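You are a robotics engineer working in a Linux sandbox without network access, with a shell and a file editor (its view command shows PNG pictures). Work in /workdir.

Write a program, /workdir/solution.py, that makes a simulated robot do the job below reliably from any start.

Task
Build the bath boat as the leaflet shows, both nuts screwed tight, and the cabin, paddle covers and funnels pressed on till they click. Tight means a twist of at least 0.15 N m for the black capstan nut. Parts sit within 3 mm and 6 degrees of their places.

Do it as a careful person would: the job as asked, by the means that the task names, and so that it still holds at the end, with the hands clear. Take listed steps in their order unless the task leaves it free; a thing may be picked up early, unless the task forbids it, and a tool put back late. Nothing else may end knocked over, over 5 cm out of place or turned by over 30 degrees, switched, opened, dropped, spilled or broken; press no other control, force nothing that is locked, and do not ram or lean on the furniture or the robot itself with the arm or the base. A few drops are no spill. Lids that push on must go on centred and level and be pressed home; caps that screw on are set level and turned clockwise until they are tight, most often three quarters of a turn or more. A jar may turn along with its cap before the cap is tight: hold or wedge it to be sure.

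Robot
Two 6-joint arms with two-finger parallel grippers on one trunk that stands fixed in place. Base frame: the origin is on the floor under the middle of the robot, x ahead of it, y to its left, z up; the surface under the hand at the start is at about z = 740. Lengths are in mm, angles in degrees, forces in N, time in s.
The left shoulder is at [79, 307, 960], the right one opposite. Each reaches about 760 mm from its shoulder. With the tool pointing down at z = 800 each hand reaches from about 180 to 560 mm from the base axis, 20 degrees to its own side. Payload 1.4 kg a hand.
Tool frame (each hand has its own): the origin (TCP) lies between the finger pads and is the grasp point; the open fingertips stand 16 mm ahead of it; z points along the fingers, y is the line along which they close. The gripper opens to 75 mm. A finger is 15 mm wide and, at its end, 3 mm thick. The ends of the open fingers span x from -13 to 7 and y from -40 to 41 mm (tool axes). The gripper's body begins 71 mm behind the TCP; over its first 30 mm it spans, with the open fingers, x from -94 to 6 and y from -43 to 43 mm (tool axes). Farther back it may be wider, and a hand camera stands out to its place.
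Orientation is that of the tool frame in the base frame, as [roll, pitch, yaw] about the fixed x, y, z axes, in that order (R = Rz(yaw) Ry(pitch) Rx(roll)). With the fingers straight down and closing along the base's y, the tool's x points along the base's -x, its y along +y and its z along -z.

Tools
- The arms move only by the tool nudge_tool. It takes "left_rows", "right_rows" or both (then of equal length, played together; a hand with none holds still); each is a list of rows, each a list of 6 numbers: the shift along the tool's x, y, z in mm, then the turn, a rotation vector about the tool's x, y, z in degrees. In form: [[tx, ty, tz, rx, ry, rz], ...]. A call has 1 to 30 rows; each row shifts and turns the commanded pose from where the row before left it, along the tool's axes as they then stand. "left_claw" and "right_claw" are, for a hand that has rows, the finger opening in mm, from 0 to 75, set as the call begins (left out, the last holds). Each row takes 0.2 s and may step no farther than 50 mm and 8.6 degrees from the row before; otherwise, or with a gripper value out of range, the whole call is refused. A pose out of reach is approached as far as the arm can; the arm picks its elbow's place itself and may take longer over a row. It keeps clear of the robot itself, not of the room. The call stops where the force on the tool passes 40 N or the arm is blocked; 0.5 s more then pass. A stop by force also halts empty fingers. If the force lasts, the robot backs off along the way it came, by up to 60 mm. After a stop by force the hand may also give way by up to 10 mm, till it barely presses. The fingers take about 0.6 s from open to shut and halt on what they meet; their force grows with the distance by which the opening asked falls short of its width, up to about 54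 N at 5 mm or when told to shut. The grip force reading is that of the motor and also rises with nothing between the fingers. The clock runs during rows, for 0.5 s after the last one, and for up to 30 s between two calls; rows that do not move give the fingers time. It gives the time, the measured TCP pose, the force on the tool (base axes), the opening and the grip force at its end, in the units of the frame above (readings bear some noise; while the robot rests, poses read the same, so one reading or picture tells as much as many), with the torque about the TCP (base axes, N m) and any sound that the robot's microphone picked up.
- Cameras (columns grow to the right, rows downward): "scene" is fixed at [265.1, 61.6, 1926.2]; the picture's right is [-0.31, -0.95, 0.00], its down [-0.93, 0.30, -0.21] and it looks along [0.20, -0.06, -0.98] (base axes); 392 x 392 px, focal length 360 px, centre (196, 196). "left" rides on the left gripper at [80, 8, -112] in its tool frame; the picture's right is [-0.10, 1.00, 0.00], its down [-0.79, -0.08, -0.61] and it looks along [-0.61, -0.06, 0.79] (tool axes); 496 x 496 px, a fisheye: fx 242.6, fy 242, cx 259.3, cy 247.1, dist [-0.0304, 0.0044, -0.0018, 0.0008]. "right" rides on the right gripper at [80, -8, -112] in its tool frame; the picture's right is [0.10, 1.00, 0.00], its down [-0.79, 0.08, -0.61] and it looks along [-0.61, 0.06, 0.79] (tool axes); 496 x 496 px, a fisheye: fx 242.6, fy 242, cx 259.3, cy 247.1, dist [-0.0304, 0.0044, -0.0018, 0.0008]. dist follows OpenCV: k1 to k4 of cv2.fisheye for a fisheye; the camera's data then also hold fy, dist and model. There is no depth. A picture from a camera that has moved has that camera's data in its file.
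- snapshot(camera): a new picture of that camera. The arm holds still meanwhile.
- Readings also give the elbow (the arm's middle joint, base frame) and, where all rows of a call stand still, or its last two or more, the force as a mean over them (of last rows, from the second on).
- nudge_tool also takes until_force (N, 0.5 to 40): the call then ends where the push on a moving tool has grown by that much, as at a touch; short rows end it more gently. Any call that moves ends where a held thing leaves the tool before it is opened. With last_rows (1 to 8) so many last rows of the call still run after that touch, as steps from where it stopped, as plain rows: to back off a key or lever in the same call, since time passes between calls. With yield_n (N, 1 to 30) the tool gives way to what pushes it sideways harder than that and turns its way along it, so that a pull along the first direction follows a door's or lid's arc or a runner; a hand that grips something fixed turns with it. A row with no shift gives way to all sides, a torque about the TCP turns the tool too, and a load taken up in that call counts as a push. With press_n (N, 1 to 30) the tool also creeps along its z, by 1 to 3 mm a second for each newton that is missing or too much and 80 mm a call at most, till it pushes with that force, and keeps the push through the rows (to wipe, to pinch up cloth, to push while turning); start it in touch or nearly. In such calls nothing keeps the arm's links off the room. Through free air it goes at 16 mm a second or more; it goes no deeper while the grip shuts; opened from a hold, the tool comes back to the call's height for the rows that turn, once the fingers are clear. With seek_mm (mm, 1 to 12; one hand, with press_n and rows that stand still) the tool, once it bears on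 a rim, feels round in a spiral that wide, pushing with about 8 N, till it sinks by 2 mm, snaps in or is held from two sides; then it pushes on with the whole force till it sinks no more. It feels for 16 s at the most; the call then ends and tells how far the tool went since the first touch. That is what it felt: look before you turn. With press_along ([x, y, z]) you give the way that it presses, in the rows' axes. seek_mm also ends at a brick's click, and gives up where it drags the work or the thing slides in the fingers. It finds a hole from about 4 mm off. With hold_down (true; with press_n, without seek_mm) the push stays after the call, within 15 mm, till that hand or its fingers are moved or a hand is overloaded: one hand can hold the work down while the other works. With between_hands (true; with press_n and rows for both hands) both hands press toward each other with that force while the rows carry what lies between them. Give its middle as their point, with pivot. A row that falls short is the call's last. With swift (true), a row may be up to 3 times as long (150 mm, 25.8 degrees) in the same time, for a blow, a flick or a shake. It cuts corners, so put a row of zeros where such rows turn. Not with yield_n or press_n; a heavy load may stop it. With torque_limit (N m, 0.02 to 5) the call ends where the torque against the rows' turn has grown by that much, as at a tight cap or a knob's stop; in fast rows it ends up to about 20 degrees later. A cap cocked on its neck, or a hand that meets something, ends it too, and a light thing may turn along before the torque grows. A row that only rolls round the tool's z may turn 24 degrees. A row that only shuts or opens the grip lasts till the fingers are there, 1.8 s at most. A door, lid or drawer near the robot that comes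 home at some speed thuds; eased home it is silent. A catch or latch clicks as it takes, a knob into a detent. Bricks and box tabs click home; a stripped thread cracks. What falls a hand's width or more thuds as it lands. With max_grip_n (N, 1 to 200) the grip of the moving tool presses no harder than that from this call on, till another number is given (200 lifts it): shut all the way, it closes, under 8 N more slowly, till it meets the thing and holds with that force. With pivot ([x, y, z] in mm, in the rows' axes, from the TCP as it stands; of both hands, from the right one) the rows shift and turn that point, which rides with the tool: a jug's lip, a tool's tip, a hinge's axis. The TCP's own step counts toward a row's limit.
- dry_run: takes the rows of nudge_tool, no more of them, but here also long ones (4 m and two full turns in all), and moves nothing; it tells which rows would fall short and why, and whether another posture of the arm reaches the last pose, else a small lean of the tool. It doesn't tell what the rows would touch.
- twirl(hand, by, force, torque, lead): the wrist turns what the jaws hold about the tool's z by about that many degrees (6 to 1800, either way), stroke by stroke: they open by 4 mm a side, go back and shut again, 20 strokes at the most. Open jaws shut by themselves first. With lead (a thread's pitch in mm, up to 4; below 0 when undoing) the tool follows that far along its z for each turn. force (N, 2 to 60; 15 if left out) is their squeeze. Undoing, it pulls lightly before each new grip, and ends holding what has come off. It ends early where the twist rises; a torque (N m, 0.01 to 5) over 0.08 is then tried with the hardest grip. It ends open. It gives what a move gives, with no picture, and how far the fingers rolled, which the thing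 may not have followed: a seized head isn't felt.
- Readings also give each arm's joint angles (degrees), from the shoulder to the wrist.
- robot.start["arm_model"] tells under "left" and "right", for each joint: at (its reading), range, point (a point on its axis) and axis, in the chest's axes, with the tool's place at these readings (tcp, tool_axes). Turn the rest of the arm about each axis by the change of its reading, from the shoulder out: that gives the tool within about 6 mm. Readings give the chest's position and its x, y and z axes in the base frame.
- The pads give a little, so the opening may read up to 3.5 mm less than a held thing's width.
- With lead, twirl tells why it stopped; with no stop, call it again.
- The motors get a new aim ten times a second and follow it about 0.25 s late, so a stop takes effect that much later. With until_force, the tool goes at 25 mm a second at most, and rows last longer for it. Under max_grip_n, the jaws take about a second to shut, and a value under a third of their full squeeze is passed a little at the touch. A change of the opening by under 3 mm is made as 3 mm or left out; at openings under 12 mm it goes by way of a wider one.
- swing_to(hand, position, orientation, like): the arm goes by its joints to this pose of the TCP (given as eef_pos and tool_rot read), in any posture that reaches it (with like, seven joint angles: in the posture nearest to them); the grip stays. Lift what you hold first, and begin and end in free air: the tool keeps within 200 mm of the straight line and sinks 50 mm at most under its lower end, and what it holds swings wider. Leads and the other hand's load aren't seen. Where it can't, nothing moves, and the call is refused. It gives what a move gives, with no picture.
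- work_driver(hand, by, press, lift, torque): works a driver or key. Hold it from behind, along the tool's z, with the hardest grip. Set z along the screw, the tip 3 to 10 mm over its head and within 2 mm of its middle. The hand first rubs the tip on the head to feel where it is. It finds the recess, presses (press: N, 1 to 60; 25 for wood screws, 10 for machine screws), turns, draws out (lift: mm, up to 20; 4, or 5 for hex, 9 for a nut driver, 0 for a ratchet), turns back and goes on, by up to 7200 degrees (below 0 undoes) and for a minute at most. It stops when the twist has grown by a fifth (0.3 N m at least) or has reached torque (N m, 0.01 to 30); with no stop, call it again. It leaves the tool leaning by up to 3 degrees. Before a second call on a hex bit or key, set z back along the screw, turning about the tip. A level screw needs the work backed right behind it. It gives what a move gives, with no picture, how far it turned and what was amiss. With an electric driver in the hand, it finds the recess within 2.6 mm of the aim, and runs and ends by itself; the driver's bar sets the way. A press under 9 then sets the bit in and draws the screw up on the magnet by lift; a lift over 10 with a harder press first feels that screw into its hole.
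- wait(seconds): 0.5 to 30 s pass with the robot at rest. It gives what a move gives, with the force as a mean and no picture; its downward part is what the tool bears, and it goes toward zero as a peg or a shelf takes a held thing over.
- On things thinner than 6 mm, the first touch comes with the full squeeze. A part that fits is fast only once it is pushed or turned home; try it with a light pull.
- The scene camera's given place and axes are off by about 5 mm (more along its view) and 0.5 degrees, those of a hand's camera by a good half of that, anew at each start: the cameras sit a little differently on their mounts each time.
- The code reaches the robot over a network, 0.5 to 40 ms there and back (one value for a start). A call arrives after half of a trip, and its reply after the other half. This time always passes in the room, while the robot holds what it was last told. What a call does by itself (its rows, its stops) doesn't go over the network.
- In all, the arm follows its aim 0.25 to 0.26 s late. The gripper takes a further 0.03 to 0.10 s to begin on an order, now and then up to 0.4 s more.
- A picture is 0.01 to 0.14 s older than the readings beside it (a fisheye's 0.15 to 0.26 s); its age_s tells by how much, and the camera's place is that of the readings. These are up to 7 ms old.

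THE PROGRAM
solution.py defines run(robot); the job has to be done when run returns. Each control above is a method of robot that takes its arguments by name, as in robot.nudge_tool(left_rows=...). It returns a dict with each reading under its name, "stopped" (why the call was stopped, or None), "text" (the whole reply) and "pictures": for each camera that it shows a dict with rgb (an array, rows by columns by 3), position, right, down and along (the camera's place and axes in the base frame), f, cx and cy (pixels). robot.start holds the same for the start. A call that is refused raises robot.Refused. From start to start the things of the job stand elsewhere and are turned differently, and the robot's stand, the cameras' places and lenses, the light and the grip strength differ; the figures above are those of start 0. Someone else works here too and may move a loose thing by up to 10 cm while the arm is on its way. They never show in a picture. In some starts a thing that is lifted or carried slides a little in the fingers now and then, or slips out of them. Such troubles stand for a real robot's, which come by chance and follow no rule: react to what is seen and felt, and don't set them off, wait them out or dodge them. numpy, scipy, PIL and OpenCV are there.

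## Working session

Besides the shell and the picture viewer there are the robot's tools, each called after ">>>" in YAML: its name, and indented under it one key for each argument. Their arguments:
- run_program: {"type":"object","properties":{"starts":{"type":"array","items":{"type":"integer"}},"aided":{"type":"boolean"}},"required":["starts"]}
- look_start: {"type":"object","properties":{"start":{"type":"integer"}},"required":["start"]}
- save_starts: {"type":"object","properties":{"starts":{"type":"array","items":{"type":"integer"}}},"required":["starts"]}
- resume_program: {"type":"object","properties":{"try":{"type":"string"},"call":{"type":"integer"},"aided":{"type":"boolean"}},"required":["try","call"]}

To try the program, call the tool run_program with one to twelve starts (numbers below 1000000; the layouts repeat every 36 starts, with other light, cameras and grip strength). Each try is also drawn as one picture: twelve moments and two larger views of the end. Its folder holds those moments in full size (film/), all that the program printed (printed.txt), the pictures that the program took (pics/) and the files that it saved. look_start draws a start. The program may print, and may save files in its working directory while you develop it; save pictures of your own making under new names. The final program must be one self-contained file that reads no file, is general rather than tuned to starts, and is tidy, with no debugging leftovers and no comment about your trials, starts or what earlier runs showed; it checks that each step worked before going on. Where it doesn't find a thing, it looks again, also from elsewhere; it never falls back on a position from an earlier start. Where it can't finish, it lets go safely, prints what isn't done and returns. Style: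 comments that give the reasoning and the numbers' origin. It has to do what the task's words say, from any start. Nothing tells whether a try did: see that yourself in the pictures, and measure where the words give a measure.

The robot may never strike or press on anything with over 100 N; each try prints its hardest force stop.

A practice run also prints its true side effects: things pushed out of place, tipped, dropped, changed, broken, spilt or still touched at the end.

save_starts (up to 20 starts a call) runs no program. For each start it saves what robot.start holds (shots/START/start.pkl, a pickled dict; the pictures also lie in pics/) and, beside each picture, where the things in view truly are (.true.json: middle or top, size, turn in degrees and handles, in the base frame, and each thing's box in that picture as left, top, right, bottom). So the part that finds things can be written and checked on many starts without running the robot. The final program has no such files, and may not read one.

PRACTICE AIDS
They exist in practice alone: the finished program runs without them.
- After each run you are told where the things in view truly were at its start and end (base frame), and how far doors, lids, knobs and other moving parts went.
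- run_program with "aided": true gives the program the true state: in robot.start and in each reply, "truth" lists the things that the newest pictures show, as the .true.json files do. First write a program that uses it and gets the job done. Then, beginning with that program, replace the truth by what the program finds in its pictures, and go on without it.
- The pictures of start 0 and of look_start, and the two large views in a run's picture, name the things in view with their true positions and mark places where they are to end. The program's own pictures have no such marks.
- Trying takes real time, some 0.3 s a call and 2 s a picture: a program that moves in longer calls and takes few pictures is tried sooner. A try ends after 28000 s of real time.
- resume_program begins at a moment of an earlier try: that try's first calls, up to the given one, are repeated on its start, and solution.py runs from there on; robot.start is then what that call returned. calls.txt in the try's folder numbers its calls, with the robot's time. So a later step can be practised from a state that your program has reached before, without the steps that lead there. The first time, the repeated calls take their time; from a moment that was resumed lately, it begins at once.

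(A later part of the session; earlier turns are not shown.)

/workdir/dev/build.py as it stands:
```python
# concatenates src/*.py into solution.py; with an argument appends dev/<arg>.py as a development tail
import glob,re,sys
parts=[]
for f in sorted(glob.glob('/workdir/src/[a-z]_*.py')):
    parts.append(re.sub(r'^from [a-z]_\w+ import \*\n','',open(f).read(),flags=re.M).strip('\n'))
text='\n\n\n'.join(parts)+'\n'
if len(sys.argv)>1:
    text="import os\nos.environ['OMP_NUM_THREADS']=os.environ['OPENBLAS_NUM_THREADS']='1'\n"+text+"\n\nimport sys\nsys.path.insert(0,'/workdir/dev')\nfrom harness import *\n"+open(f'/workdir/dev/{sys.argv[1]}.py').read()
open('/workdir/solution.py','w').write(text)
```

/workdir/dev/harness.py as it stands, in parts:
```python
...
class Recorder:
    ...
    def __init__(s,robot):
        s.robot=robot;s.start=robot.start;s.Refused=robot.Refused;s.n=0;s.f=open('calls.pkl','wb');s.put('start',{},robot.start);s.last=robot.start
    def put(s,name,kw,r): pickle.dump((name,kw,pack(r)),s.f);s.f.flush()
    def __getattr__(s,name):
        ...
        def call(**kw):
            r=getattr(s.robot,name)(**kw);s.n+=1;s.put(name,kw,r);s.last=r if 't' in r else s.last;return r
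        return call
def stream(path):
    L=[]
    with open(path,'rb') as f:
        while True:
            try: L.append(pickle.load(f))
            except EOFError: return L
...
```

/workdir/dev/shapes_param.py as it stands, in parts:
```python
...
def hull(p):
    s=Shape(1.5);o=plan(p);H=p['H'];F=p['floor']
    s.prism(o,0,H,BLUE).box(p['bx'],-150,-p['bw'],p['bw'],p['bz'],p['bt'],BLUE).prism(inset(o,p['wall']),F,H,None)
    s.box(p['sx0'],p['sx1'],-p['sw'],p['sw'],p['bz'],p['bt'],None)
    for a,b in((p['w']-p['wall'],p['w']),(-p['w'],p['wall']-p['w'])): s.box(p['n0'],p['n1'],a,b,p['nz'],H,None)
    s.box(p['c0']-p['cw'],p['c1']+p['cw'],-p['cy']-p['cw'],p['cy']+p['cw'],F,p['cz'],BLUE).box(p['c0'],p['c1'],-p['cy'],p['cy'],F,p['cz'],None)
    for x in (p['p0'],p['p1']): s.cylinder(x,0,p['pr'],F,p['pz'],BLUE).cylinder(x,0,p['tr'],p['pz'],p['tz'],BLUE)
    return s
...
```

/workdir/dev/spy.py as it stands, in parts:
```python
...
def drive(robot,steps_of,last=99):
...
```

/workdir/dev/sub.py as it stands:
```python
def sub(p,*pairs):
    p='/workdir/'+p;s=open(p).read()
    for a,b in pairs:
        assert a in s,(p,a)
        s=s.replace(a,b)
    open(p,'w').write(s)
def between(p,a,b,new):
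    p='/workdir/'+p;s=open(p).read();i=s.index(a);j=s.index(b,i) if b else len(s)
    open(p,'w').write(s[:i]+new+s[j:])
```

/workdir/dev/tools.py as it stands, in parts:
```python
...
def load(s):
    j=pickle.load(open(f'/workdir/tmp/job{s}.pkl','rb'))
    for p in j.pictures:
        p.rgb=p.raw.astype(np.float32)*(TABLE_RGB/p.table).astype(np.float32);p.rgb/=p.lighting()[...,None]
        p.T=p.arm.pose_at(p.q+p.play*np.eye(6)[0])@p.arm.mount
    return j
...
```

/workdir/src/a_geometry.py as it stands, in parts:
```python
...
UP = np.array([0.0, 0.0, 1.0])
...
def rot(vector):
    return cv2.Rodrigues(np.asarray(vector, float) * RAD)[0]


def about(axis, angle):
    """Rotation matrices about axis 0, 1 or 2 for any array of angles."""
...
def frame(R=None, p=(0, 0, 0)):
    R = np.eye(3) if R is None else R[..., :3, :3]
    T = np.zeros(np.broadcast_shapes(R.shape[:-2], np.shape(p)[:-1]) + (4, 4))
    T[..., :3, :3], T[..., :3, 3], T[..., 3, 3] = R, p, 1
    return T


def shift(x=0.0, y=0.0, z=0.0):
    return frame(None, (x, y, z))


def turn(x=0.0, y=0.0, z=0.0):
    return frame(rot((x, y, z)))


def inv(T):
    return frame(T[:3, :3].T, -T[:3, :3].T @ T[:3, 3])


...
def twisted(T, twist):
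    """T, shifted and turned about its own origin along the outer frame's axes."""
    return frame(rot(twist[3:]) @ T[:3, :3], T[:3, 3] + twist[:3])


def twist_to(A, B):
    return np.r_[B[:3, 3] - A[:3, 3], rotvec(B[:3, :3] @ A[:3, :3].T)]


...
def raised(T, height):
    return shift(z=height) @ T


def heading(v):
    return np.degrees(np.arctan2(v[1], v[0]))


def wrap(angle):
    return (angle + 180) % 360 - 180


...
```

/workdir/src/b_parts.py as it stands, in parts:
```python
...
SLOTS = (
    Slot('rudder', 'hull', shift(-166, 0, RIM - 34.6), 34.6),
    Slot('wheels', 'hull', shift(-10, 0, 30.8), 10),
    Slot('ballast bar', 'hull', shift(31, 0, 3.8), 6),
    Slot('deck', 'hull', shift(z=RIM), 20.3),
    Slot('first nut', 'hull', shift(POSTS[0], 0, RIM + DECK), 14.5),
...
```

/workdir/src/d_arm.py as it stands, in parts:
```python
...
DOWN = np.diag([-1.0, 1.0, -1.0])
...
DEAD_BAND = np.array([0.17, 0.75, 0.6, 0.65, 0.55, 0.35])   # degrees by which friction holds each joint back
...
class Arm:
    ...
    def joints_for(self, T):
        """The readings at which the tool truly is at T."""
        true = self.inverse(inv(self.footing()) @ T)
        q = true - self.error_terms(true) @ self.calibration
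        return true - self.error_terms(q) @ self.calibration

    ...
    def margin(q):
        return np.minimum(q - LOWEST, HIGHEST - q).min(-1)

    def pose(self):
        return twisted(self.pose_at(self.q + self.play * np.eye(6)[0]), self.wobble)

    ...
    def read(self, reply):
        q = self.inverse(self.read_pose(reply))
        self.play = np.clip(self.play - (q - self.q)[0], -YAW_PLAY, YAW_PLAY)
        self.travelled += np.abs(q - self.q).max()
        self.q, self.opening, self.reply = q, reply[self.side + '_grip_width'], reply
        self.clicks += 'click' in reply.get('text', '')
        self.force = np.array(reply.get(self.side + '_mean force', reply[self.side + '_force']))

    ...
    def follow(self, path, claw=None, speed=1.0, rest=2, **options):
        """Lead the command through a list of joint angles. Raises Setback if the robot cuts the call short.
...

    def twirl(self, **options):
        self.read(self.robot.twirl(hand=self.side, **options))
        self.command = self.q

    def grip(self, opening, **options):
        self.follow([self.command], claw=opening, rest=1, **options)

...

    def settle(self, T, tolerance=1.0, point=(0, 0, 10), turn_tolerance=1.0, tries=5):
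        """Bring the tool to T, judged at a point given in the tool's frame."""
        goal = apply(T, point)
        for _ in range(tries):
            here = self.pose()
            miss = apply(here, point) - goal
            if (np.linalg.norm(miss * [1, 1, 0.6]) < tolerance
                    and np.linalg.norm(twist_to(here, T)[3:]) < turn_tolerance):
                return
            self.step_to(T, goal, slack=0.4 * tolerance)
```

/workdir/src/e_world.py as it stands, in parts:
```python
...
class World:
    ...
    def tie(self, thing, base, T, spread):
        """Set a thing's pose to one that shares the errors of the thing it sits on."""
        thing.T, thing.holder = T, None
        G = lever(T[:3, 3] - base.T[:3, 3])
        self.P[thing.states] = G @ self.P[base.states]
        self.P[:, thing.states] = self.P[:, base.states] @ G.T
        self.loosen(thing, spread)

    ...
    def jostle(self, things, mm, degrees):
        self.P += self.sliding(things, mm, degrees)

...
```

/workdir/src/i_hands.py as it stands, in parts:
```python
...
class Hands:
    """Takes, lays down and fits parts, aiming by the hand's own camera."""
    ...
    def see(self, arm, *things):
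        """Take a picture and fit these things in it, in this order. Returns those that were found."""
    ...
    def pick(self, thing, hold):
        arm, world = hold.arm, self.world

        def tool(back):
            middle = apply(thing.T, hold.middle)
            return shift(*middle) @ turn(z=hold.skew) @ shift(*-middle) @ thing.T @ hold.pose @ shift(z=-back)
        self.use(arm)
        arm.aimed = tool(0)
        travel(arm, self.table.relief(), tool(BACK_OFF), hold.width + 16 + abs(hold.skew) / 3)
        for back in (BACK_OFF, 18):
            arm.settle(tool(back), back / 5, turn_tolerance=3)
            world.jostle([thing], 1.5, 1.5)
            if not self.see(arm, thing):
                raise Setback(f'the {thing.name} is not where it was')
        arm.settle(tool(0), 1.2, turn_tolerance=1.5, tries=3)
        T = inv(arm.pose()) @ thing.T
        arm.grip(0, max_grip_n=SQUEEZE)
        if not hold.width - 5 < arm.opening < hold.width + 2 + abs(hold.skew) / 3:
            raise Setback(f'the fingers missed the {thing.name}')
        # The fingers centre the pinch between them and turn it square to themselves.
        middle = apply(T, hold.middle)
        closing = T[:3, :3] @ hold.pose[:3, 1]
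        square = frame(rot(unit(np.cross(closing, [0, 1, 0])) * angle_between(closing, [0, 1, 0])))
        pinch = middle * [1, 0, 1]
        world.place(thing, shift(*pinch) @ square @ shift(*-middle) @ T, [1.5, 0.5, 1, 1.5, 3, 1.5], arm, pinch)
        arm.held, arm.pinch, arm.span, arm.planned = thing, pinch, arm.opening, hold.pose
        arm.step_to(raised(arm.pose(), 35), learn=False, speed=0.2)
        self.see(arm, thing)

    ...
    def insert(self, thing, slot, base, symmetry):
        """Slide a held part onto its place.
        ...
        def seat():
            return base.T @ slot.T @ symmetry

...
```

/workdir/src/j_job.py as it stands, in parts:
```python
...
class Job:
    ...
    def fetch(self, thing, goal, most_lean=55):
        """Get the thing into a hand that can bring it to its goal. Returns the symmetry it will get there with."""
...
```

```bash
cd /workdir; cut -c1-190 runs/022_start9/log.txt | head -230
```

```text
resumed /workdir/runs/019_start9/state3.pkl
== 4 ballast bar call 200
 pick ballast bar right at [ 328. -334.] lean 0 w 17.6 skew 0 cost 0.2 call 200
  #2 see bar 0.55/0.49/232
  #5 see bar 0.52/0.43/200
  #11 see bar 0.63/0.45/143
  held: span 17.8 pinch [ 0.9 -0.2  9.2] planned [0. 0. 8.] turned [ 0.3  0.3 -0.2]
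 insert ballast bar lean 0 call 211
  #14 see bar 0.47/0.20/170 hull 0.85/0.56/750
  #16 see bar 0.38/0.29/112 hull 0.80/0.59/797
   hover [0. 0.] [-0.5 -2.  13.6] [-1.  -0.1 -0. ]
  #18 see bar! 0.30/0.26/107 hull 0.79/0.58/751
   hover [0. 0.] [ 0.8 -0.6 12. ] [-0.2 -0.5 -0. ]
   down [ 1.1 -0.1  4.2] [-1.6 -1.   9.4]
  #21 see bar! 0.19/0.26/112 hull 0.78/0.57/766
   hover [0. 0.] [-0.4  0.2 10.5] [0.2 0.3 0.1]
   down [ 0.9  3.3 -3.1] [-0.6 -0.5  5.4]
   home [1.3 3.8 2.5] [-0.9 -1.2 10.1]
   home [1.2 4.  2.1] [-1.7 -2.7 14.3]
  #28 see hull 0.76/0.52/628 bar 0.58/0.24/94
   misfit [ 0.  -0.3 -2.5 -0.4 -0.   0.6]
   cpu 2
== 5 deck call 228
 pick deck left at [536.  35.] lean 30 w 30.0 skew 0 cost 4.3 call 228
  #31 see deck 0.74/0.39/708
  #35 see deck 0.74/0.33/697
  #41 see deck 0.52/0.19/692
  held: span 30.1 pinch [-1.5 -0.1 13.1] planned [-0.   0.  13.5] turned [-0.3 -0.   0.2]
 insert deck lean 30 call 241
  #43 see deck 0.64/0.36/635 hull! 0.00/0.00/0
  #45 see deck 0.60/0.35/665 hull! 0.00/0.00/0
   hover [0. 0.] [-1.6  2.8 19.9] [0.6 0.6 0.1]
  #47 see deck 0.62/0.31/628 hull! 0.00/0.00/0
   hover [0. 0.] [ 0.2  0.3 23.6] [-0.1 -0.1  0.1]
   down [ 0.7  0.1 -1.7] [-0.8 -0.7  2.3]
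  #50 see deck 0.61/0.29/625 hull! 0.00/0.00/0
   hover [ 0.  -0.2] [-0.1 -0.7 22.8] [0.2 0.1 0.1]
   down [-0.1 -0.7 -5.2] [-0.2  0.1 -0.3]
   home [ 0.2 -0.6 -0.7] [-0.2  0.1  0.5]
   home [ 0.2 -0.6 -0.7] [-0.2  0.1  0.5]
  #56 see hull 0.69/0.59/97 deck! 0.54/0.12/786
   misfit [-0. -0.  0.  0.  0.  0.]
   cpu 3
== 6 first nut call 256
 pick first nut left at [348. 126.] lean 0 w 26 skew 0 cost 0.1 call 256
  #58 see nut 0.79/0.75/135
  #61 see nut 0.72/0.64/166
  #67 see nut 0.77/0.57/115
  held: span 25.5 pinch [-1.8 -0.2  9.3] planned [0. 0. 8.] turned [0.2 5.  0. ]
 insert first nut lean 5 call 267
  #71 see nut 0.36/0.38/115 hull 0.72/0.37/41 deck 0.52/0.20/408
  #73 see nut 0.38/0.41/116 hull 0.98/0.92/29 deck 0.48/0.21/419
   hover [0. 0.] [-0.6  0.8 17.4] [ 0.3 -0.1 -0.3]
   down [-0.5 -0.  -4. ] [0.3 0.  0.8]
   home [-0.5  0.4  4.8] [-0.4 -0.6  9.7]
   home [-0.4  0.7  4.2] [ 0.3 -1.2 11.9]
  #77 {'fingers rolled': 53.0, 'strokes': 2}
   twirl [14.1 -7.2 -3.7] ['t: 488.5', 'fingers rolled: 53.0', 'strokes: 2'] [0.11, 0.1, 0.02]
  #79 {'fingers rolled': 3.0, 'strokes': 3}
   twirl [13.5 -3.7 -5. ] ['t: 558.6', 'fingers rolled: 3.0', 'strokes: 3'] [0.03, -0.03, 0.03]
  #81 {'stopped': 'the arm has no room for the strokes', 'fingers rolled': 3.0, 'strokes': 3}
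   twirl [16.7 -1.6 -4.9] ['t: 589.8', 'fingers rolled: 3.0', 'strokes: 3', 'stopped: the arm has no room for the strokes'] [0.04, -0.01, 0.06]
  #86 see hull 0.52/0.27/395 deck! 0.49/0.13/607 nut! 0.21/0.17/140
   misfit [ 0.   0.1 -0.   0.  -0.   0. ]
   cpu 2
== 7 second nut call 286
 pick second nut left at [311. 333.] lean 10 w 26 skew 0 cost 3.3 call 286
  #88 see nut 0.62/0.58/153
  #90 see nut 0.65/0.55/162
  #95 see nut 0.68/0.35/135
  held: span 26.2 pinch [ 1.3 -0.3  8.7] planned [-0.  0.  8.] turned [ 0.1 -2.6 -0. ]
 put second nut at [280.  32.] lean 13 call 295
  #97 see nut 0.70/0.54/135
  #104 see nut 0.65/0.58/153
 pick second nut right at [278.  33.] lean 0 w 26 skew 0 cost 0.1 call 304
  #107 see nut 0.74/0.70/140
  #109 see nut 0.65/0.59/169
  #114 see nut 0.68/0.40/131
  held: span 26.6 pinch [-2.6  0.1  7.4] planned [0. 0. 8.] turned [ 0.3 -3.3  0. ]
 insert second nut lean 3 call 314
  #117 see nut 0.40/0.36/132 hull! 0.00/0.00/0 deck 0.83/0.47/506
  #119 see nut 0.41/0.39/131 hull! 0.00/0.00/0 deck 0.87/0.70/484
   hover [0. 0.] [ 1.9  4.9 20.6] [ 0.  -0.2  0.8]
  #121 see nut 0.36/0.41/130 hull! 0.00/0.00/0 deck 0.85/0.71/518
   hover [0. 0.] [-0.5 -0.3 17.2] [-0.1  0.3 -0.1]
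   down [-0.7 -0.5 -1.9] [-0.6 -0.6  3.4]
  #124 see nut 0.39/0.44/129 hull! 0.00/0.00/0 deck 0.85/0.71/534
   hover [0.2 0. ] [-0.7 -0.2 16.4] [-0.1  0.1 -0. ]
   down [-0.9 -0.3 -1.9] [-1.1 -0.5  3.2]
  #127 see nut 0.37/0.42/129 hull! 0.00/0.00/0 deck 0.84/0.67/508
   hover [0.2 0. ] [ 0.6 -0.4 16.7] [0.  0.2 0.1]
   down [ 0.2 -1.  -2.1] [-0.2 -0.3  2.7]
  #130 see nut 0.37/0.44/130 hull! 0.00/0.00/0 deck 0.86/0.66/524
   hover [0.2 0.2] [-0.2  0.5 17.4] [ 0.1 -0.1  0. ]
   down [ 0.   0.5 -2.1] [-0.7 -0.9  3.8]
  #133 see nut 0.39/0.42/131 hull! 0.00/0.00/0 deck 0.85/0.67/504
   hover [0.2 0.2] [ 0.9  0.3 17.7] [-0.   0.2  0.1]
   down [ 1.3  0.4 -6.2] [-0.   0.3  0.9]
   home [1.2 0.3 5.3] [ 0.2 -0.3  5.7]
   home [1.5 0.6 4.7] [ 0.3 -1.1  9. ]
  #137 {'fingers rolled': 360.0, 'strokes': 3}
   twirl [15.9 -3.2  5.7] ['t: 737.7', 'fingers rolled: 360.0', 'strokes: 3'] [0.05, -0.05, 0.0]
  #139 {'fingers rolled': 191.0, 'strokes': 3}
   twirl [11.6 -4.6  4.7] ['t: 806.4', 'fingers rolled: 191.0', 'strokes: 3'] [-0.05, 0.03, 0.04]
  #141 {'fingers rolled': 61.0, 'strokes': 2}
   twirl [21.2 -1.9 -2.4] ['t: 872.1', 'fingers rolled: 61.0', 'strokes: 2'] [-0.02, 0.02, 0.02]
  #146 see hull! 0.00/0.00/0 deck 0.48/0.13/667 nut 0.41/0.27/152
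   misfit [ 0.4  0.1 -0.2  2.   0.9  0. ]
   cpu 4
== 8 cabin call 346
 pick cabin right at [ 233. -235.] lean 30 w 34.0 skew 0 cost 13.1 call 346
  #148 see cabin 0.61/0.53/664
  #151 see cabin 0.67/0.56/790
  #157 see cabin 0.55/0.36/751
  held: span 33.2 pinch [-0.  -0.2  8.2] planned [0. 0. 8.] turned [ 1.  -0.1  0.1]
 put cabin at [ 520. -184.] lean 30 call 357
  #159 see cabin 0.54/0.42/752
  #168 see cabin 0.74/0.64/671
 pick cabin right at [ 521. -184.] lean 40 w 35.6 skew 0 cost 7.6 call 368
  #170 see cabin 0.43/0.27/376
  #173 see cabin 0.53/0.40/61
  #177 see cabin 0.47/0.37/113
  held: span 35.0 pinch [-1.5 -0.1  8.3] planned [0. 0. 8.] turned [0.2 0.7 0.1]
 put cabin at [ 340. -220.] lean 49 call 377
  #180 see cabin 0.37/0.31/327
  #187 see cabin 0.51/0.40/476
 pick cabin right at [ 343. -221.] lean 10 w 39.0 skew 0 cost 0.5 call 387
  #189 see cabin 0.47/0.36/426
  #191 see cabin 0.58/0.52/500
  #197 see cabin 0.54/0.17/483
  held: span 38.8 pinch [ 2.1 -0.   8.3] planned [0. 0. 8.] turned [ 0.2  0.4 -0.1]
 insert cabin lean 10 call 397
  #199 see cabin 0.54/0.29/585 hull! 0.00/0.00/0 deck 0.52/0.23/462
  #201 see cabin 0.50/0.37/598 hull! 0.00/0.00/0 deck 0.52/0.26/566
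   hover [0. 0.] [-1.6 -1.8 14.1] [-0.1  0.2  0.2]
  #203 see cabin 0.46/0.36/598 hull! 0.00/0.00/0 deck 0.55/0.25/548
   hover [0. 0.] [ 0.1  0.3 15.3] [-0.1  0.  -0.1]
   down [ 0.3 -0.  -4.2] [-0.1 -0.4  0.6]
   home [0.6 0.3 0.8] [ 0.7 -0.   3.9]
   home [0.6 0.3 0.8] [ 0.7 -0.   3.9]
  #209 see hull! 0.00/0.00/0 deck 0.66/0.38/618 cabin 0.57/0.35/510
   misfit [-0.2 -0.1  1.5  0.   0.5 -0.1]
   press right 330 0 -5 0.1761873236901511
  #212 see hull 0.74/0.21/128 deck 0.86/0.65/558 cabin 0.65/0.55/700
   pushed 10 [-1.3 -1.3 -1.3] [ 1.4  0.5 15.1]
  #216 {'heard': 'snap'}
   pushed 18 [-2.5 -1.9 -3.3] [ 0.2 -0.7 22. ]
   pushed 25 [-3.9 -3.1 -5.9] [ 0.2 -0.4 27.5]
   pushed 31 [ -5.4  -3.9 -11.2] [-1.8 -1.1 30.3]
   pushed 35 [ -5.6  -4.  -11.8] [-0.4 -0.3 36.4]
  #222 see hull 0.45/0.17/30 deck 0.82/0.67/471 cabin 0.67/0.53/654
   misfit [ 0.3  0.2  0.3  0.1 -0.6 -0.1]
   cpu 11
== 9 green cover call 422
 pick green cover left at [292. 188.] lean 10 w 56.0 skew 0 cost 7.3 call 422
  #225 see cover 0.84/0.72/242
  #227 see cover 0.90/0.82/370
  #231 see cover 0.85/0.61/297
  held: span 56.0 pinch [-2.4 -0.2  9.5] planned [0. 0. 8.] turned [-0.7 -0.7 -0.2]
 put green cover at [424. 272.] lean 11 call 431
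  #233 see cover 0.85/0.79/294
  #239 see cover 0.84/0.74/240
 pick green cover left at [425. 273.] lean 30 w 56.0 skew 0 cost 4.2 call 439
  #241 see cover 0.85/0.70/267
  #243 see cover 0.86/0.77/319
  #247 see cover 0.83/0.59/308
  held: span 55.3 pinch [-0.9 -0.1 10.4] planned [ 0.  0. 11.] turned [ 0.3 -0.2  0.1]
 insert green cover lean 30 call 447
  #249 see cover 0.34/0.30/319 hull 0.92/0.67/359 deck 0.74/0.38/404
  #251 see cover! 0.30/0.25/272 hull 0.96/0.78/345 deck 0.79/0.70/393
   hover [0. 0.] [-0.8  1.1 12.1] [ 0.1 -0.2  0.2]
  #253 see cover 0.35/0.23/271 hull 0.95/0.89/355 deck 0.81/0.67/363
   hover [0. 0.] [ 0.7  0.3 10.7] [-0.1 -0.1 -0.2]
   down [ 1.3 -0.2 -0.9] [-0.8 -0.1  2.9]
  #256 see cover 0.41/0.25/271 hull 0.95/0.84/348 deck 0.80/0.61/386
   hover [-0.2  0. ] [-0.4 -0.6 10.6] [ 0.1  0.3 -0.2]
   down [-0.5 -0.7 -4.3] [-0.  -0.6  0.5]
   home [ 0.5 -1.8  1.7] [-0.6  0.2  1.8]
   home [ 0.7 -1.7  0.8] [-1.9  0.5  5. ]
  #263 see hull 0.95/0.85/390 deck 0.84/0.80/345 cover 0.50/0.30/242
   misfit [ 0.3 -0.   1.3  0.1 -0.4 -1.4]
   press right 75 0 5 0.21248191690576834
  #267 see hull! 0.00/0.00/0 deck 0.75/0.55/385 cover 0.68/0.55/236
   pushed 10 [-1.  -0.7 -0.4] [ 0.4  0.2 13. ]
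  #271 {'heard': 'snap'}
   pushed 18 [-1.6 -1.2 -2.5] [-0.4 -0.2 21.4]
   pushed 25 [-2.9 -1.9 -4.5] [-1.  -0.8 27.8]
   pushed 31 [ -4.7  -3.4 -10.2] [-0.4 -0.5 31.4]
   pushed 35 [ -4.7  -3.3 -10.6] [ 0.4  0.9 36.5]
  #277 see hull! 0.00/0.00/0 deck 0.81/0.68/547 cover 0.62/0.31/249
   misfit [-0.5  0.5  1.2 -0.6 -0.1 -1.6]
   cpu 4
== 10 red cover call 477
 pick red cover left at [371. 460.] lean 0 w 36.5 skew 0 cost 5.0 call 477
  #280 see cover 0.89/0.86/290
  #282 see cover 0.87/0.82/343
  #286 see cover 0.78/0.66/293
  held: span 36.0 pinch [-0.9 -0.2  8.2] planned [0. 0. 8.] turned [-0.1 -0.1  0.1]
 put red cover at [292. 140.] lean 0 call 486
  #288 see cover 0.77/0.75/293
  #294 see cover 0.89/0.84/295
 pick red cover right at [291. 140.] lean 10 w 56.0 skew 0 cost 1.5 call 494
  #297 see cover 0.89/0.83/283
  #300 see cover 0.88/0.79/338
  #305 see cover 0.81/0.48/304
  held: span 55.6 pinch [ 0.9 -0.   9.6] planned [0. 0. 8.] turned [-0.1  1.  -0.1]
Traceback (most recent call last):
  File "<string>", line 62, in drive
  File "solution.py", line 1943, in <lambda>
    return [('survey',lambda:(job.survey(),job.take_stock())),('moor',job.moor)]+[(s.part,lambda s=s:job.mount(s)) for s in SLOTS]
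                                                                                                     ~~~~~~~~~^^^
  File "solution.py", line 1925, in mount
    symmetry = self.fetch(thing, base.T @ slot.T, 3 if slot.threaded else 55)
  File "solution.py", line 1906, in fetch
    T, symmetry = route.next_stop()
                  ~~~~~~~~~~~~~~~^^
  File "solution.py", line 1625, in next_stop
    raise Setback(f'no way to put down the {thing.name}')
<run_path>.Setback: no way to put down the red cover
```

View /workdir/runs/022_start9/film.png

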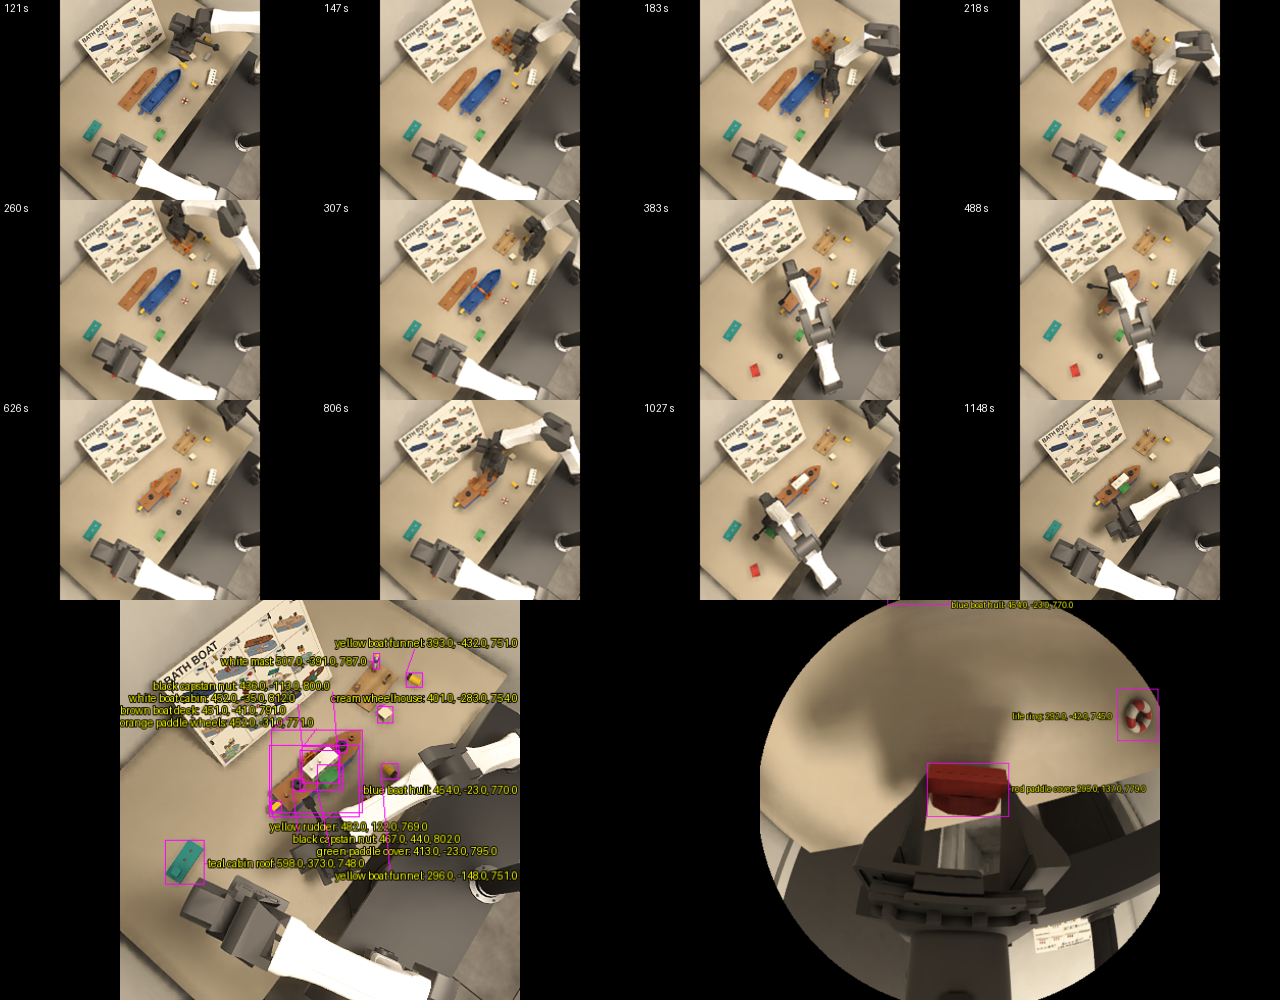

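```bash
cd /workdir; ls shots/9 shots/9/pics; python3 -c "
import json,glob
for f in glob.glob('shots/9/pics/*scene*.true.json')+glob.glob('shots/9/*scene*.true.json'):
    d=json.load(open(f))
    for t in (d if isinstance(d,list) else d.get('things',d)):
        if 'nut' in str(t) or 'hull' in str(t): print(t)
"; cat dev/tools.py; cd dev; python3 -c "
from tools import *
L=stream('/workdir/runs/022_start9/calls.pkl')
print(L[76][2]['text']); print(L[137][2]['text'])
for i in range(62,68): print(L[i][0],{k:(len(v) if isinstance(v,list) else v) for k,v in L[i][1].items()},L[i][2].get('t'))
"
```

```text
shots/9:
pics
start.pkl

shots/9/pics:
000_left.json
000_left.png
000_left.true.json
000_right.json
000_right.png
000_right.true.json
000_scene.json
000_scene.png
000_scene.true.json
{'name': 'blue boat hull', 'centre': [424.0, -6.0, 770.0], 'size': [334.0, 74.0, 60.0], 'yaw': -95.0, 'tilt': 0, 'foot_top_z': [740.0, 800.0], 'box': [156, 149, 209, 226]}
{'name': 'black capstan nut', 'centre': [351.0, 125.0, 749.0], 'size': [26.0, 26.0, 19.0], 'yaw': -66.0, 'tilt': 0, 'foot_top_z': [740.0, 759.0], 'box': [187, 228, 198, 239]}
{'name': 'black capstan nut', 'centre': [316.0, 332.0, 749.0], 'size': [26.0, 26.0, 19.0], 'yaw': 11.0, 'tilt': 0, 'foot_top_z': [740.0, 759.0], 'box': [151, 301, 163, 312]}
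from vis import *
from harness import *
from j_job import *
NAMES={'blue boat hull':['hull'],'steel ballast bar':['ballast bar'],'orange paddle wheels':['wheels'],'yellow rudder':['rudder'],'brown boat deck':['deck'],'teal cabin roof':['roof'],'cream wheelhouse':['wheelhouse'],'white mast':['mast'],'life ring':['life ring'],'black capstan nut':['first nut','second nut'],'red paddle cover':['red cover'],'green paddle cover':['green cover'],'white boat cabin':['cabin'],'yellow boat funnel':['first funnel','second funnel']}
def load(s):
    j=pickle.load(open(f'/workdir/tmp/job{s}.pkl','rb'))
    for p in j.pictures:
        p.rgb=p.raw.astype(np.float32)*(TABLE_RGB/p.table).astype(np.float32);p.rgb/=p.lighting()[...,None]
        p.T=p.arm.pose_at(p.q+p.play*np.eye(6)[0])@p.arm.mount
    return j
def truths(s):
    D={}
    for t in truth(s):
        D[[n for n in NAMES[t['name']] if n not in D][0]]=t
    return D
def true_poses(t,thing):
    c=np.array(t['centre']);n=thing.name;Z=turn(z=t['yaw']);Rs=[Z]
    if 'cover' in n: Rs=[Z,Z@turn(z=180)]
    if t['tilt']>20:
        if 'funnel' in n: Rs=[turn(z=a)@turn(y=90) for a in range(0,360,15)]
        else: Rs=[Z@turn(x=a*t['tilt']) for a in(1,-1)]
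    return [frame(R,c)@shift(*-thing.shape.middle) for R in Rs]
t: 428.1
left_eef_pos: [430.4, 62.8, 813.5]
left_tool_rot: [179.3, 5.0, 72.4]
left_force: [1.3, -1.5, 12.0]
left_mean force: [0.29, -1.16, 11.9]
left_torque: [-0.03, 0.13, -0.02]
left_grip_width: 24.8
left_grip_force: 28.7
left_joint angles: [36.3, 45.2, 0.0, 79.3, 53.2, 85.5, -71.2]
left_elbow: [227.1, 176.9, 1145.9]
right_eef_pos: [296.9, -347.2, 1050.9]
right_tool_rot: [179.6, 13.6, 168.8]
right_force: [0.2, -0.4, 0.6]
right_mean force: [0.95, 0.03, 0.82]
right_torque: [0.02, -0.03, 0.03]
right_grip_width: 27.6
right_grip_force: 0.1
right_joint angles: [-11.6, -7.3, 0.0, 94.3, 79.4, 89.5, -0.4]
right_elbow: [47.0, -296.9, 1222.1]
left joints allow a turn about the tool's z of: [40.0, -200.0]
chest position: [-0.1, 0.1, 959.9]
chest axes: [[1.0, 0.0, 0.0002], [0.0, 1.0, 0.0], [-0.0002, 0.0, 1.0]]
t: 737.7
left_eef_pos: [295.5, 349.4, 1050.2]
left_tool_rot: [179.6, 13.5, -168.6]
left_force: [1.3, -0.2, -0.2]
left_mean force: [0.9, -0.12, 0.68]
left_torque: [0.04, -0.02, 0.03]
left_grip_width: 42.0
left_grip_force: 0.0
left_joint angles: [-11.6, -7.5, 0.0, 94.6, 79.4, 90.4, -0.2]
left_elbow: [46.1, 297.0, 1222.0]
right_eef_pos: [434.4, -99.5, 811.9]
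right_tool_rot: [177.2, -2.9, 117.4]
right_force: [0.5, -0.3, 0.5]
right_mean force: [0.65, 0.44, 0.58]
right_torque: [0.05, -0.05, 0.0]
right_grip_width: 74.9
right_grip_force: 0.1
right_joint angles: [21.0, 40.1, 0.0, 90.1, 47.3, 86.8, 83.7]
right_elbow: [237.1, -231.9, 1161.9]
chest position: [0.1, 0.1, 959.9]
chest axes: [[1.0, 0.0, 0.0], [0.0, 1.0, 0.0], [0.0, 0.0, 1.0]]
fingers rolled: 360.0
strokes: 3
nudge_tool {'left_rows': 4} 400.3
nudge_tool {'left_rows': 3} 401.4
nudge_tool {'left_rows': 3} 402.5
nudge_tool {'left_rows': 2, 'max_grip_n': 30, 'left_claw': 0.0} 404.2
nudge_tool {'left_rows': 8} 406.3
snapshot {'camera': 'left'} None
```

```bash
cd /workdir; cat > /tmp/e.py <<'EOF'
import sys; sys.path.insert(0,'dev')
from sub import sub, between
sub('src/d_arm.py',("self.clicks += 'click' in reply.get('text', '')","self.clicks += any(word in str(reply.get('heard')) for word in ('snap', 'click'))"))
between('src/d_arm.py',"    def twirl(","    def grip(",'')
sub('src/d_arm.py',("    def settle(",'''    def roll(self, T, angle, claw, **options):
        """Set the fingers, then turn by an angle about the vertical through the TCP, so as to end at T."""
        start, n = self.pose(), int(abs(angle) / 7.5) + 1
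        twist = twist_to(start, frame(rot(-angle * UP) @ T[:3, :3], T[:3, 3]))
        path = self.joints_for(np.array([twisted(twisted(start, twist * k - self.wobble), k * angle * np.eye(6)[5])
                                         for k in np.linspace(0, 1, n + 1)]))
        lead, commands = self.command - self.q, [self.command] * 2
        for before, q in zip(path, path[1:]):
            lead = np.where(np.abs(q - before) > 0.05, np.sign(q - before) * DEAD_BAND, lead)
            commands.append(q + lead)
        self.follow(commands, claw, **options)

    def settle('''))
sub('dev/harness.py',("s.last=r if 't' in r else s.last;return r","s.last=r if 't' in r else s.last;s.seen=r.get('truth') or s.seen;return r"),("s.robot=robot;s.start=robot.start;","s.seen=[];s.robot=robot;s.start=robot.start;"))
EOF
python3 /tmp/e.py
cat > dev/tail_nut.py <<'EOF'
exec(open('/workdir/dev/spy.py').read())
def tr():
    return [(t['name'].split()[-1],t['centre'],t['yaw'],t['tilt']) for t in REC[0].seen if 'hull' in t['name'] or 'nut' in t['name'] and t['centre'][2]>770]
def screw(self,arm,thing,seat):
    world=self.world;hull,deck=self.boat[0],self.boat[4];rel=inv(hull.T)@seat
    z=arm.pose()[2,3]+0.25*arm.force[2]
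    print('z',z,'seat',seat[2,3])
    arm.held=None;world.tie(thing,hull,raised(seat,6.5),[0.2,0.2,1,.2,.2,.2])
    def tool(yaw,z): return shift(*(hull.T@rel)[:2,3],z)@frame(about(2,yaw)@DOWN)
    yaws=np.arange(0,360,5.);T=tool(yaws,z);q=arm.joints_for(T);ok=arm.margin(q)>2
    print('roll range',q[ok,5].min(),q[ok,5].max())
    y0=yaws[ok][np.argmin(q[ok,5])];span=min(q[ok,5].max()-q[ok,5].min(),190)
    def stroke(a,drop,grip=15,**o):
        T=arm.pose();yaw=heading(-T[:,0]);q0=arm.q
        try: arm.roll(shift(*T[:2,3],z-drop)@turn(z=yaw-a)@frame(DOWN),-a,0,max_grip_n=grip,**o)
        except Setback as e: print('  stop',e)
        r=arm.reply
        print(f'  stroke {a:.0f} t {r["t"]:.1f} turned',round(-wrap(heading(-arm.pose()[:,0])-yaw+a)+a),'lead',np.round(arm.command-arm.q,2).tolist(),'F',arm.force,'M',r[arm.side+'_torque'],'w',arm.opening,'d',arm.pose()[:3,3]-T[:3,3])
        return r['stopped']
    def back(to):
        yaw=heading(-arm.pose()[:,0]);a=(to-yaw+30)%360-30
        arm.roll(tool(to,z),a,36)
        world.jostle(self.boat,3,2);self.see(arm,deck,thing);print('   ',tr(),'est',hull.T[:2,3],heading(hull.T[:,0]).round(1),'nut',(inv(hull.T@rel)@thing.T)[:3,3],'off',arm.pose()[:3,3]-tool(to,z)[:3,3])
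        arm.settle(tool(to,z),1,tries=2)
    self.boat.append(thing)
    stroke(min(110-arm.q[5],100),0.5);back(y0)
    for k in range(14):
        h0=heading(hull.T[:,0]);high=[t for t in tr() if t[0]=='nut'];a=span if not high or high[0][1][2]>796.5 else 60
        stop=stroke(a,a/360*1.5+1,torque_limit=0.12)
        z=max(z-a/360*1.5,seat[2,3]+22)
        back(y0)
        if abs(wrap(heading(hull.T[:,0])-h0))>10: break
Hands.screw=screw
def nut(job,slot):
    thing,base=job.part[slot.part],job.part[slot.base]
    symmetry=job.fetch(thing,base.T@slot.T,3);arm=thing.holder
    job.hands.insert(thing,slot,base,symmetry)
    job.hands.screw(arm,thing,base.T@slot.T)
def steps_of(job):
    return [None]*0+[('x',None)]*6+[('nut',lambda:nut(job,SLOTS[4]))]
def run(robot): drive(robot,steps_of)
EOF
python3 - <<'EOF'
import sys; sys.path.insert(0,'/workdir/dev')
from sub import sub
sub('src/i_hands.py',("[1.5, 0.5, 1, 1.5, 3, 1.5], arm, pinch)","[1.5, 0.5, 1, 1, 1, 1.5], arm, pinch)"))
EOF
python3 dev/build.py tail_nut
```

```text
(no output)
```

>>> resume_program:
  try: "022_start9"
  call: 256
  aided: true

```text
start 9: the program ran to its end; ended at 696 s after 110 calls; force stops 0; side effects: none; picture: runs/023_start9/film.png
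truly, at the start (base frame, mm): blue boat hull middle [424.0, -6.0, 770.0], turned -95.0 degrees; steel ballast bar middle [331.0, -336.0, 750.0], turned -90.0 degrees; orange paddle wheels middle [487.0, -306.0, 774.0], turned -93.0 degrees; yellow rudder middle [414.0, -216.0, 745.0], turned 83.0 degrees; brown boat deck middle [540.0, 34.0, 751.0], turned -92.0 degrees; teal cabin roof middle [598.0, 373.0, 748.0], turned 95.0 degrees; cream wheelhouse middle [401.0, -283.0, 754.0], turned -102.0 degrees; white mast middle [508.0, -391.0, 787.0], turned -93.0 degrees; life ring middle [292.0, -42.0, 745.0], turned 168.0 degrees; black capstan nut middle [351.0, 125.0, 749.0], turned -66.0 degrees; black capstan nut middle [316.0, 332.0, 749.0], turned 11.0 degrees; red paddle cover middle [376.0, 458.0, 749.0], turned 145.0 degrees; green paddle cover middle [296.0, 187.0, 749.0], turned -87.0 degrees; white boat cabin middle [236.0, -236.0, 760.0], turned -71.0 degrees; yellow boat funnel middle [296.0, -148.0, 751.0], turned -62.0 degrees; yellow boat funnel middle [393.0, -432.0, 751.0], turned 2.0 degrees
truly, at the end (base frame, mm): blue boat hull middle [433.0, 3.0, 770.0], turned -100.0 degrees; orange paddle wheels middle [431.0, -4.0, 771.0], turned -100.0 degrees; yellow rudder middle [459.0, 149.0, 769.0], turned 79.0 degrees; brown boat deck middle [430.0, -13.0, 791.0], turned -100.0 degrees; teal cabin roof middle [598.0, 373.0, 748.0], turned 95.0 degrees; cream wheelhouse middle [401.0, -283.0, 754.0], turned -102.0 degrees; white mast middle [508.0, -391.0, 787.0], turned -93.0 degrees; life ring middle [292.0, -42.0, 745.0], turned 168.0 degrees; black capstan nut middle [445.0, 71.0, 796.0], turned 170.0 degrees; black capstan nut middle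 [316.0, 332.0, 749.0], turned 11.0 degrees; red paddle cover middle [376.0, 458.0, 749.0], turned 145.0 degrees; green paddle cover middle [296.0, 187.0, 749.0], turned -87.0 degrees; white boat cabin middle [236.0, -236.0, 760.0], turned -71.0 degrees; yellow boat funnel middle [296.0, -148.0, 751.0], turned -62.0 degrees; yellow boat funnel middle [393.0, -432.0, 751.0], turned 2.0 degrees; bath boat leaflet middle [732.0, -116.0, 873.0], turned -101.0 degrees
6:366
```

```bash
cd /workdir; cut -c1-220 runs/023_start9/log.txt
```

```text
resumed /workdir/runs/022_start9/state5.pkl
== 6 nut call 256
 pick first nut left at [348. 126.] lean 0 w 26 skew 0 cost 0.1 call 256
  #2 see nut 0.80/0.77/136
  #5 see nut 0.74/0.66/167
  #9 see nut 0.74/0.55/117
  held: span 26.2 pinch [-0.3 -0.1  7.6] planned [0. 0. 8.] turned [-0.1  0.2  0. ]
 insert first nut lean 0 call 265
  #12 see nut 0.39/0.42/116 hull 0.69/0.39/35 deck 0.47/0.16/405
  #14 see nut 0.34/0.38/116 hull 0.74/0.46/30 deck 0.47/0.20/437
   hover [0. 0.] [-2.4  0.2 18.1] [ 0.  -0.2 -0.3]
  #16 see nut 0.36/0.39/117 hull 0.77/0.50/30 deck 0.41/0.20/422
   hover [0. 0.] [ 1.5  0.1 18.2] [ 0.  -0.  -0.1]
  #18 see nut! 0.32/0.38/117 hull 0.74/0.44/30 deck 0.41/0.20/431
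   hover [0. 0.] [ 1.1 -0.4 18.1] [ 0.1 -0.1  0.2]
   down [ 0.8 -0.5 -2.6] [ 0.2 -0.6  5. ]
   home [ 1.1 -0.7 10.9] [ 0.1 -1.8 11.9]
   home [2.4 0.9 8.4] [-1.1 -0.2 12.3]
z 818.0232593306201 seat 785.8903665069873
roll range -109.90632678749981 109.24305320210622
  stroke 41 t 433.1 turned 41 lead [0.41, -1.42, 0.12, -0.39, 0.88, 0.79] F [ 2.3 -1.5 -1.7] M [0.0, -0.05, 0.01] w 25.2 d [-3.5  1.3 -4. ]
  #25 see deck 0.67/0.24/634 nut 0.38/0.31/183
    [('hull', [424.0, -4.0, 770.0], -94.0, 0), ('nut', [429.0, 65.0, 802.0], 74.0, 0)] est [420.5 -20.9] -93.4 nut [-0.  -0.   6.4] off [ 2.3 -0.  -3.1]
  stroke 190 t 454.3 turned 190 lead [-0.02, -0.75, 1.01, -0.86, 0.05, 0.7] F [ 1.6 -0.8  1.9] M [-0.09, -0.03, 0.02] w 25.2 d [ 1.4 -0.2  0.8]
  #31 see deck 0.77/0.54/589 nut! 0.32/0.30/182
    [('hull', [423.0, -3.0, 770.0], -94.0, 0), ('nut', [427.0, 66.0, 802.0], -110.0, 0)] est [419.7 -20.1] -93.4 nut [-0.  -0.   6.5] off [-1.7 -0.5 -3.4]
  stroke 190 t 474.6 turned 189 lead [-0.18, -0.96, 1.22, -1.14, 0.29, 1.0] F [ 1.3 -1.   1.9] M [-0.06, -0.11, 0.02] w 25.2 d [ 1.5  1.4 -0.6]
  #37 see deck 0.79/0.57/584 nut! 0.13/0.16/162
    [('hull', [424.0, -2.0, 770.0], -94.0, 0), ('nut', [429.0, 67.0, 801.0], 70.0, 0)] est [419.5 -19.1] -94.2 nut [-0.1 -0.   6.6] off [-4.1 -2.7 -1.6]
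  stroke 190 t 494.7 turned 190 lead [-0.28, -0.89, 0.75, -0.81, 0.52, 0.5] F [ 1.4 -1.1 -0.2] M [0.02, -0.03, 0.03] w 25.2 d [ 1.7  2.9 -1.1]
  #43 see deck 0.77/0.56/595 nut! 0.10/0.16/172
    [('hull', [424.0, -1.0, 770.0], -95.0, 0), ('nut', [430.0, 67.0, 801.0], -110.0, 0)] est [420.3 -17.5] -94.6 nut [-0.1 -0.   6.6] off [-2.8 -2.8 -2.1]
  stroke 190 t 515.1 turned 190 lead [-0.27, -0.5, 0.6, -0.83, 0.65, 0.28] F [ 2.2 -1.8  3. ] M [0.01, 0.08, 0.06] w 25.2 d [ 1.2  2.  -1.3]
  #49 see deck 0.54/0.23/577 nut! 0.19/0.16/177
    [('hull', [426.0, -1.0, 770.0], -96.0, 0), ('nut', [432.0, 67.0, 800.0], 70.0, 0)] est [421.9 -17.8] -95.1 nut [-0.1 -0.   6.7] off [-4.2  0.5 -2.8]
  stroke 190 t 536.1 turned 190 lead [-0.25, -0.26, 0.41, -0.79, 0.39, 0.55] F [ 2.1 -1.5  2.7] M [0.07, 0.09, 0.03] w 25.2 d [ 0.2  1.6 -1.4]
  #56 see deck 0.68/0.50/594 nut! 0.15/0.15/173
    [('hull', [428.0, -2.0, 770.0], -97.0, 0), ('nut', [436.0, 66.0, 799.0], -110.0, 0)] est [421.6 -19.2] -96.4 nut [-0.1 -0.   6.7] off [-3.8 -1.2 -2.1]
  stroke 190 t 557.5 turned 189 lead [-0.52, -0.95, 1.81, -2.11, 1.11, 0.47] F [ 1.4 -0.3  2.2] M [0.0, -0.09, 0.04] w 25.2 d [ 3.1  4.5 -1.3]
  #63 see deck 0.54/0.24/578 nut! 0.07/0.13/160
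    [('hull', [430.0, 0.0, 770.0], -98.0, 0), ('nut', [440.0, 68.0, 799.0], 71.0, 0)] est [423.5 -17.9] -97.3 nut [-0.1 -0.   6.7] off [-5.1 -7.3 -1.1]
  stroke 190 t 580.0 turned 190 lead [-0.33, -0.48, 0.12, 0.07, 0.4, -0.1] F [ 2.1 -1.4  0.7] M [0.06, 0.12, 0.05] w 25.2 d [ 3.5  3.  -1.2]
  #70 see deck 0.75/0.46/603 nut! 0.13/0.12/175
    [('hull', [431.0, 0.0, 770.0], -98.0, 0), ('nut', [441.0, 68.0, 798.0], -111.0, 0)] est [424.1 -17.8] -97.9 nut [-0.1 -0.   6.7] off [-4.1 -2.  -3.3]
  stroke 190 t 599.1 turned 190 lead [-0.18, -0.5, 0.57, -0.66, 0.38, 0.26] F [ 2.  -1.7  2.5] M [-0.01, 0.03, 0.04] w 26.2 d [ 2.4  2.5 -0. ]
  #77 see deck 0.75/0.52/632 nut! 0.10/0.10/172
    [('hull', [430.0, 0.0, 770.0], -98.0, 0), ('nut', [440.0, 68.0, 798.0], 63.0, 0)] est [424.3 -17.2] -97.6 nut [-0.1 -0.   6.7] off [-4.2 -3.4 -3.2]
  stroke 190 t 620.1 turned 190 lead [-0.27, -0.22, 0.05, -0.09, 0.37, -0.1] F [ 1.6 -0.9  1.7] M [0.0, 0.02, 0.0] w 26.6 d [3.1 3.  0.7]
  #82 see deck 0.73/0.32/631 nut! 0.04/0.09/169
    [('hull', [431.0, 0.0, 770.0], -98.0, 0), ('nut', [441.0, 69.0, 797.0], -125.0, 0)] est [424.7 -16.8] -97.9 nut [-0.1 -0.   6.7] off [-3.1 -3.  -2.5]
  stroke 190 t 640.6 turned 190 lead [-0.2, -0.67, 0.32, -0.02, 0.02, -0.02] F [ 1.7 -0.9  0.6] M [-0.04, -0.06, 0.03] w 26.9 d [ 3.   1.8 -0.9]
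  #88 see deck 0.75/0.42/601 nut! 0.11/0.10/178
    [('hull', [431.0, 2.0, 770.0], -99.0, 0), ('nut', [441.0, 70.0, 796.0], 45.0, 0)] est [425.3 -15. ] -98.2 nut [-0.1 -0.   6.7] off [-4.  -1.8 -3.2]
  stroke 60 t 655.7 turned 60 lead [-0.09, 0.7, -0.47, 0.38, 0.01, -0.14] F [-2.3  2.   0.2] M [-0.09, -0.07, 0.01] w 26.2 d [-0.3  1.3 -1.7]
  #93 see deck 0.67/0.44/632 nut! 0.09/0.10/176
    [('hull', [432.0, 1.0, 770.0], -99.0, 0), ('nut', [443.0, 69.0, 796.0], -15.0, 0)] est [425.6 -15.6] -99.2 nut [-0.1 -0.   6.7] off [-4.8 -0.7 -2.9]
  stroke 60 t 667.3 turned 60 lead [-0.21, 0.57, -0.23, 0.17, -0.13, -0.02] F [-1.9  1.4  0. ] M [-0.05, 0.02, 0.06] w 25.2 d [ 0.3  1.8 -0.3]
  #98 see deck 0.65/0.29/623 nut! 0.13/0.11/179
    [('hull', [434.0, 2.0, 770.0], -100.0, 0), ('nut', [446.0, 70.0, 796.0], -71.0, 0)] est [426.6 -15.6] -99.8 nut [-0.1 -0.   6.7] off [-4.5 -1.9 -2.8]
  stroke 60 t 678.4 turned 60 lead [-0.06, 1.12, -0.89, 0.34, 0.02, 0.02] F [-2.2  1.4 -0.4] M [-0.02, 0.03, 0.04] w 26.6 d [-2.   0.6  0.5]
  #103 see deck 0.72/0.32/627 nut! 0.07/0.12/176
    [('hull', [433.0, 2.0, 770.0], -100.0, 0), ('nut', [445.0, 70.0, 796.0], -130.0, 0)] est [427. -15.] -99.8 nut [-0.1 -0.   6.7] off [-4.1 -3.3 -3.4]
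  stroke 60 t 690.0 turned 60 lead [-0.12, 0.96, -0.73, 0.25, -0.05, -0.03] F [-1.4  1.5  3. ] M [0.02, 0.04, 0.07] w 26.6 d [-1.3  1.7 -0.4]
  #108 see deck 0.67/0.25/689 nut! 0.09/0.11/176
    [('hull', [433.0, 3.0, 770.0], -100.0, 0), ('nut', [445.0, 71.0, 796.0], 170.0, 0)] est [426.3 -14.5] -99.8 nut [-0.1 -0.   6.7] off [-3.  -2.1 -3.6]
   cpu 6
```

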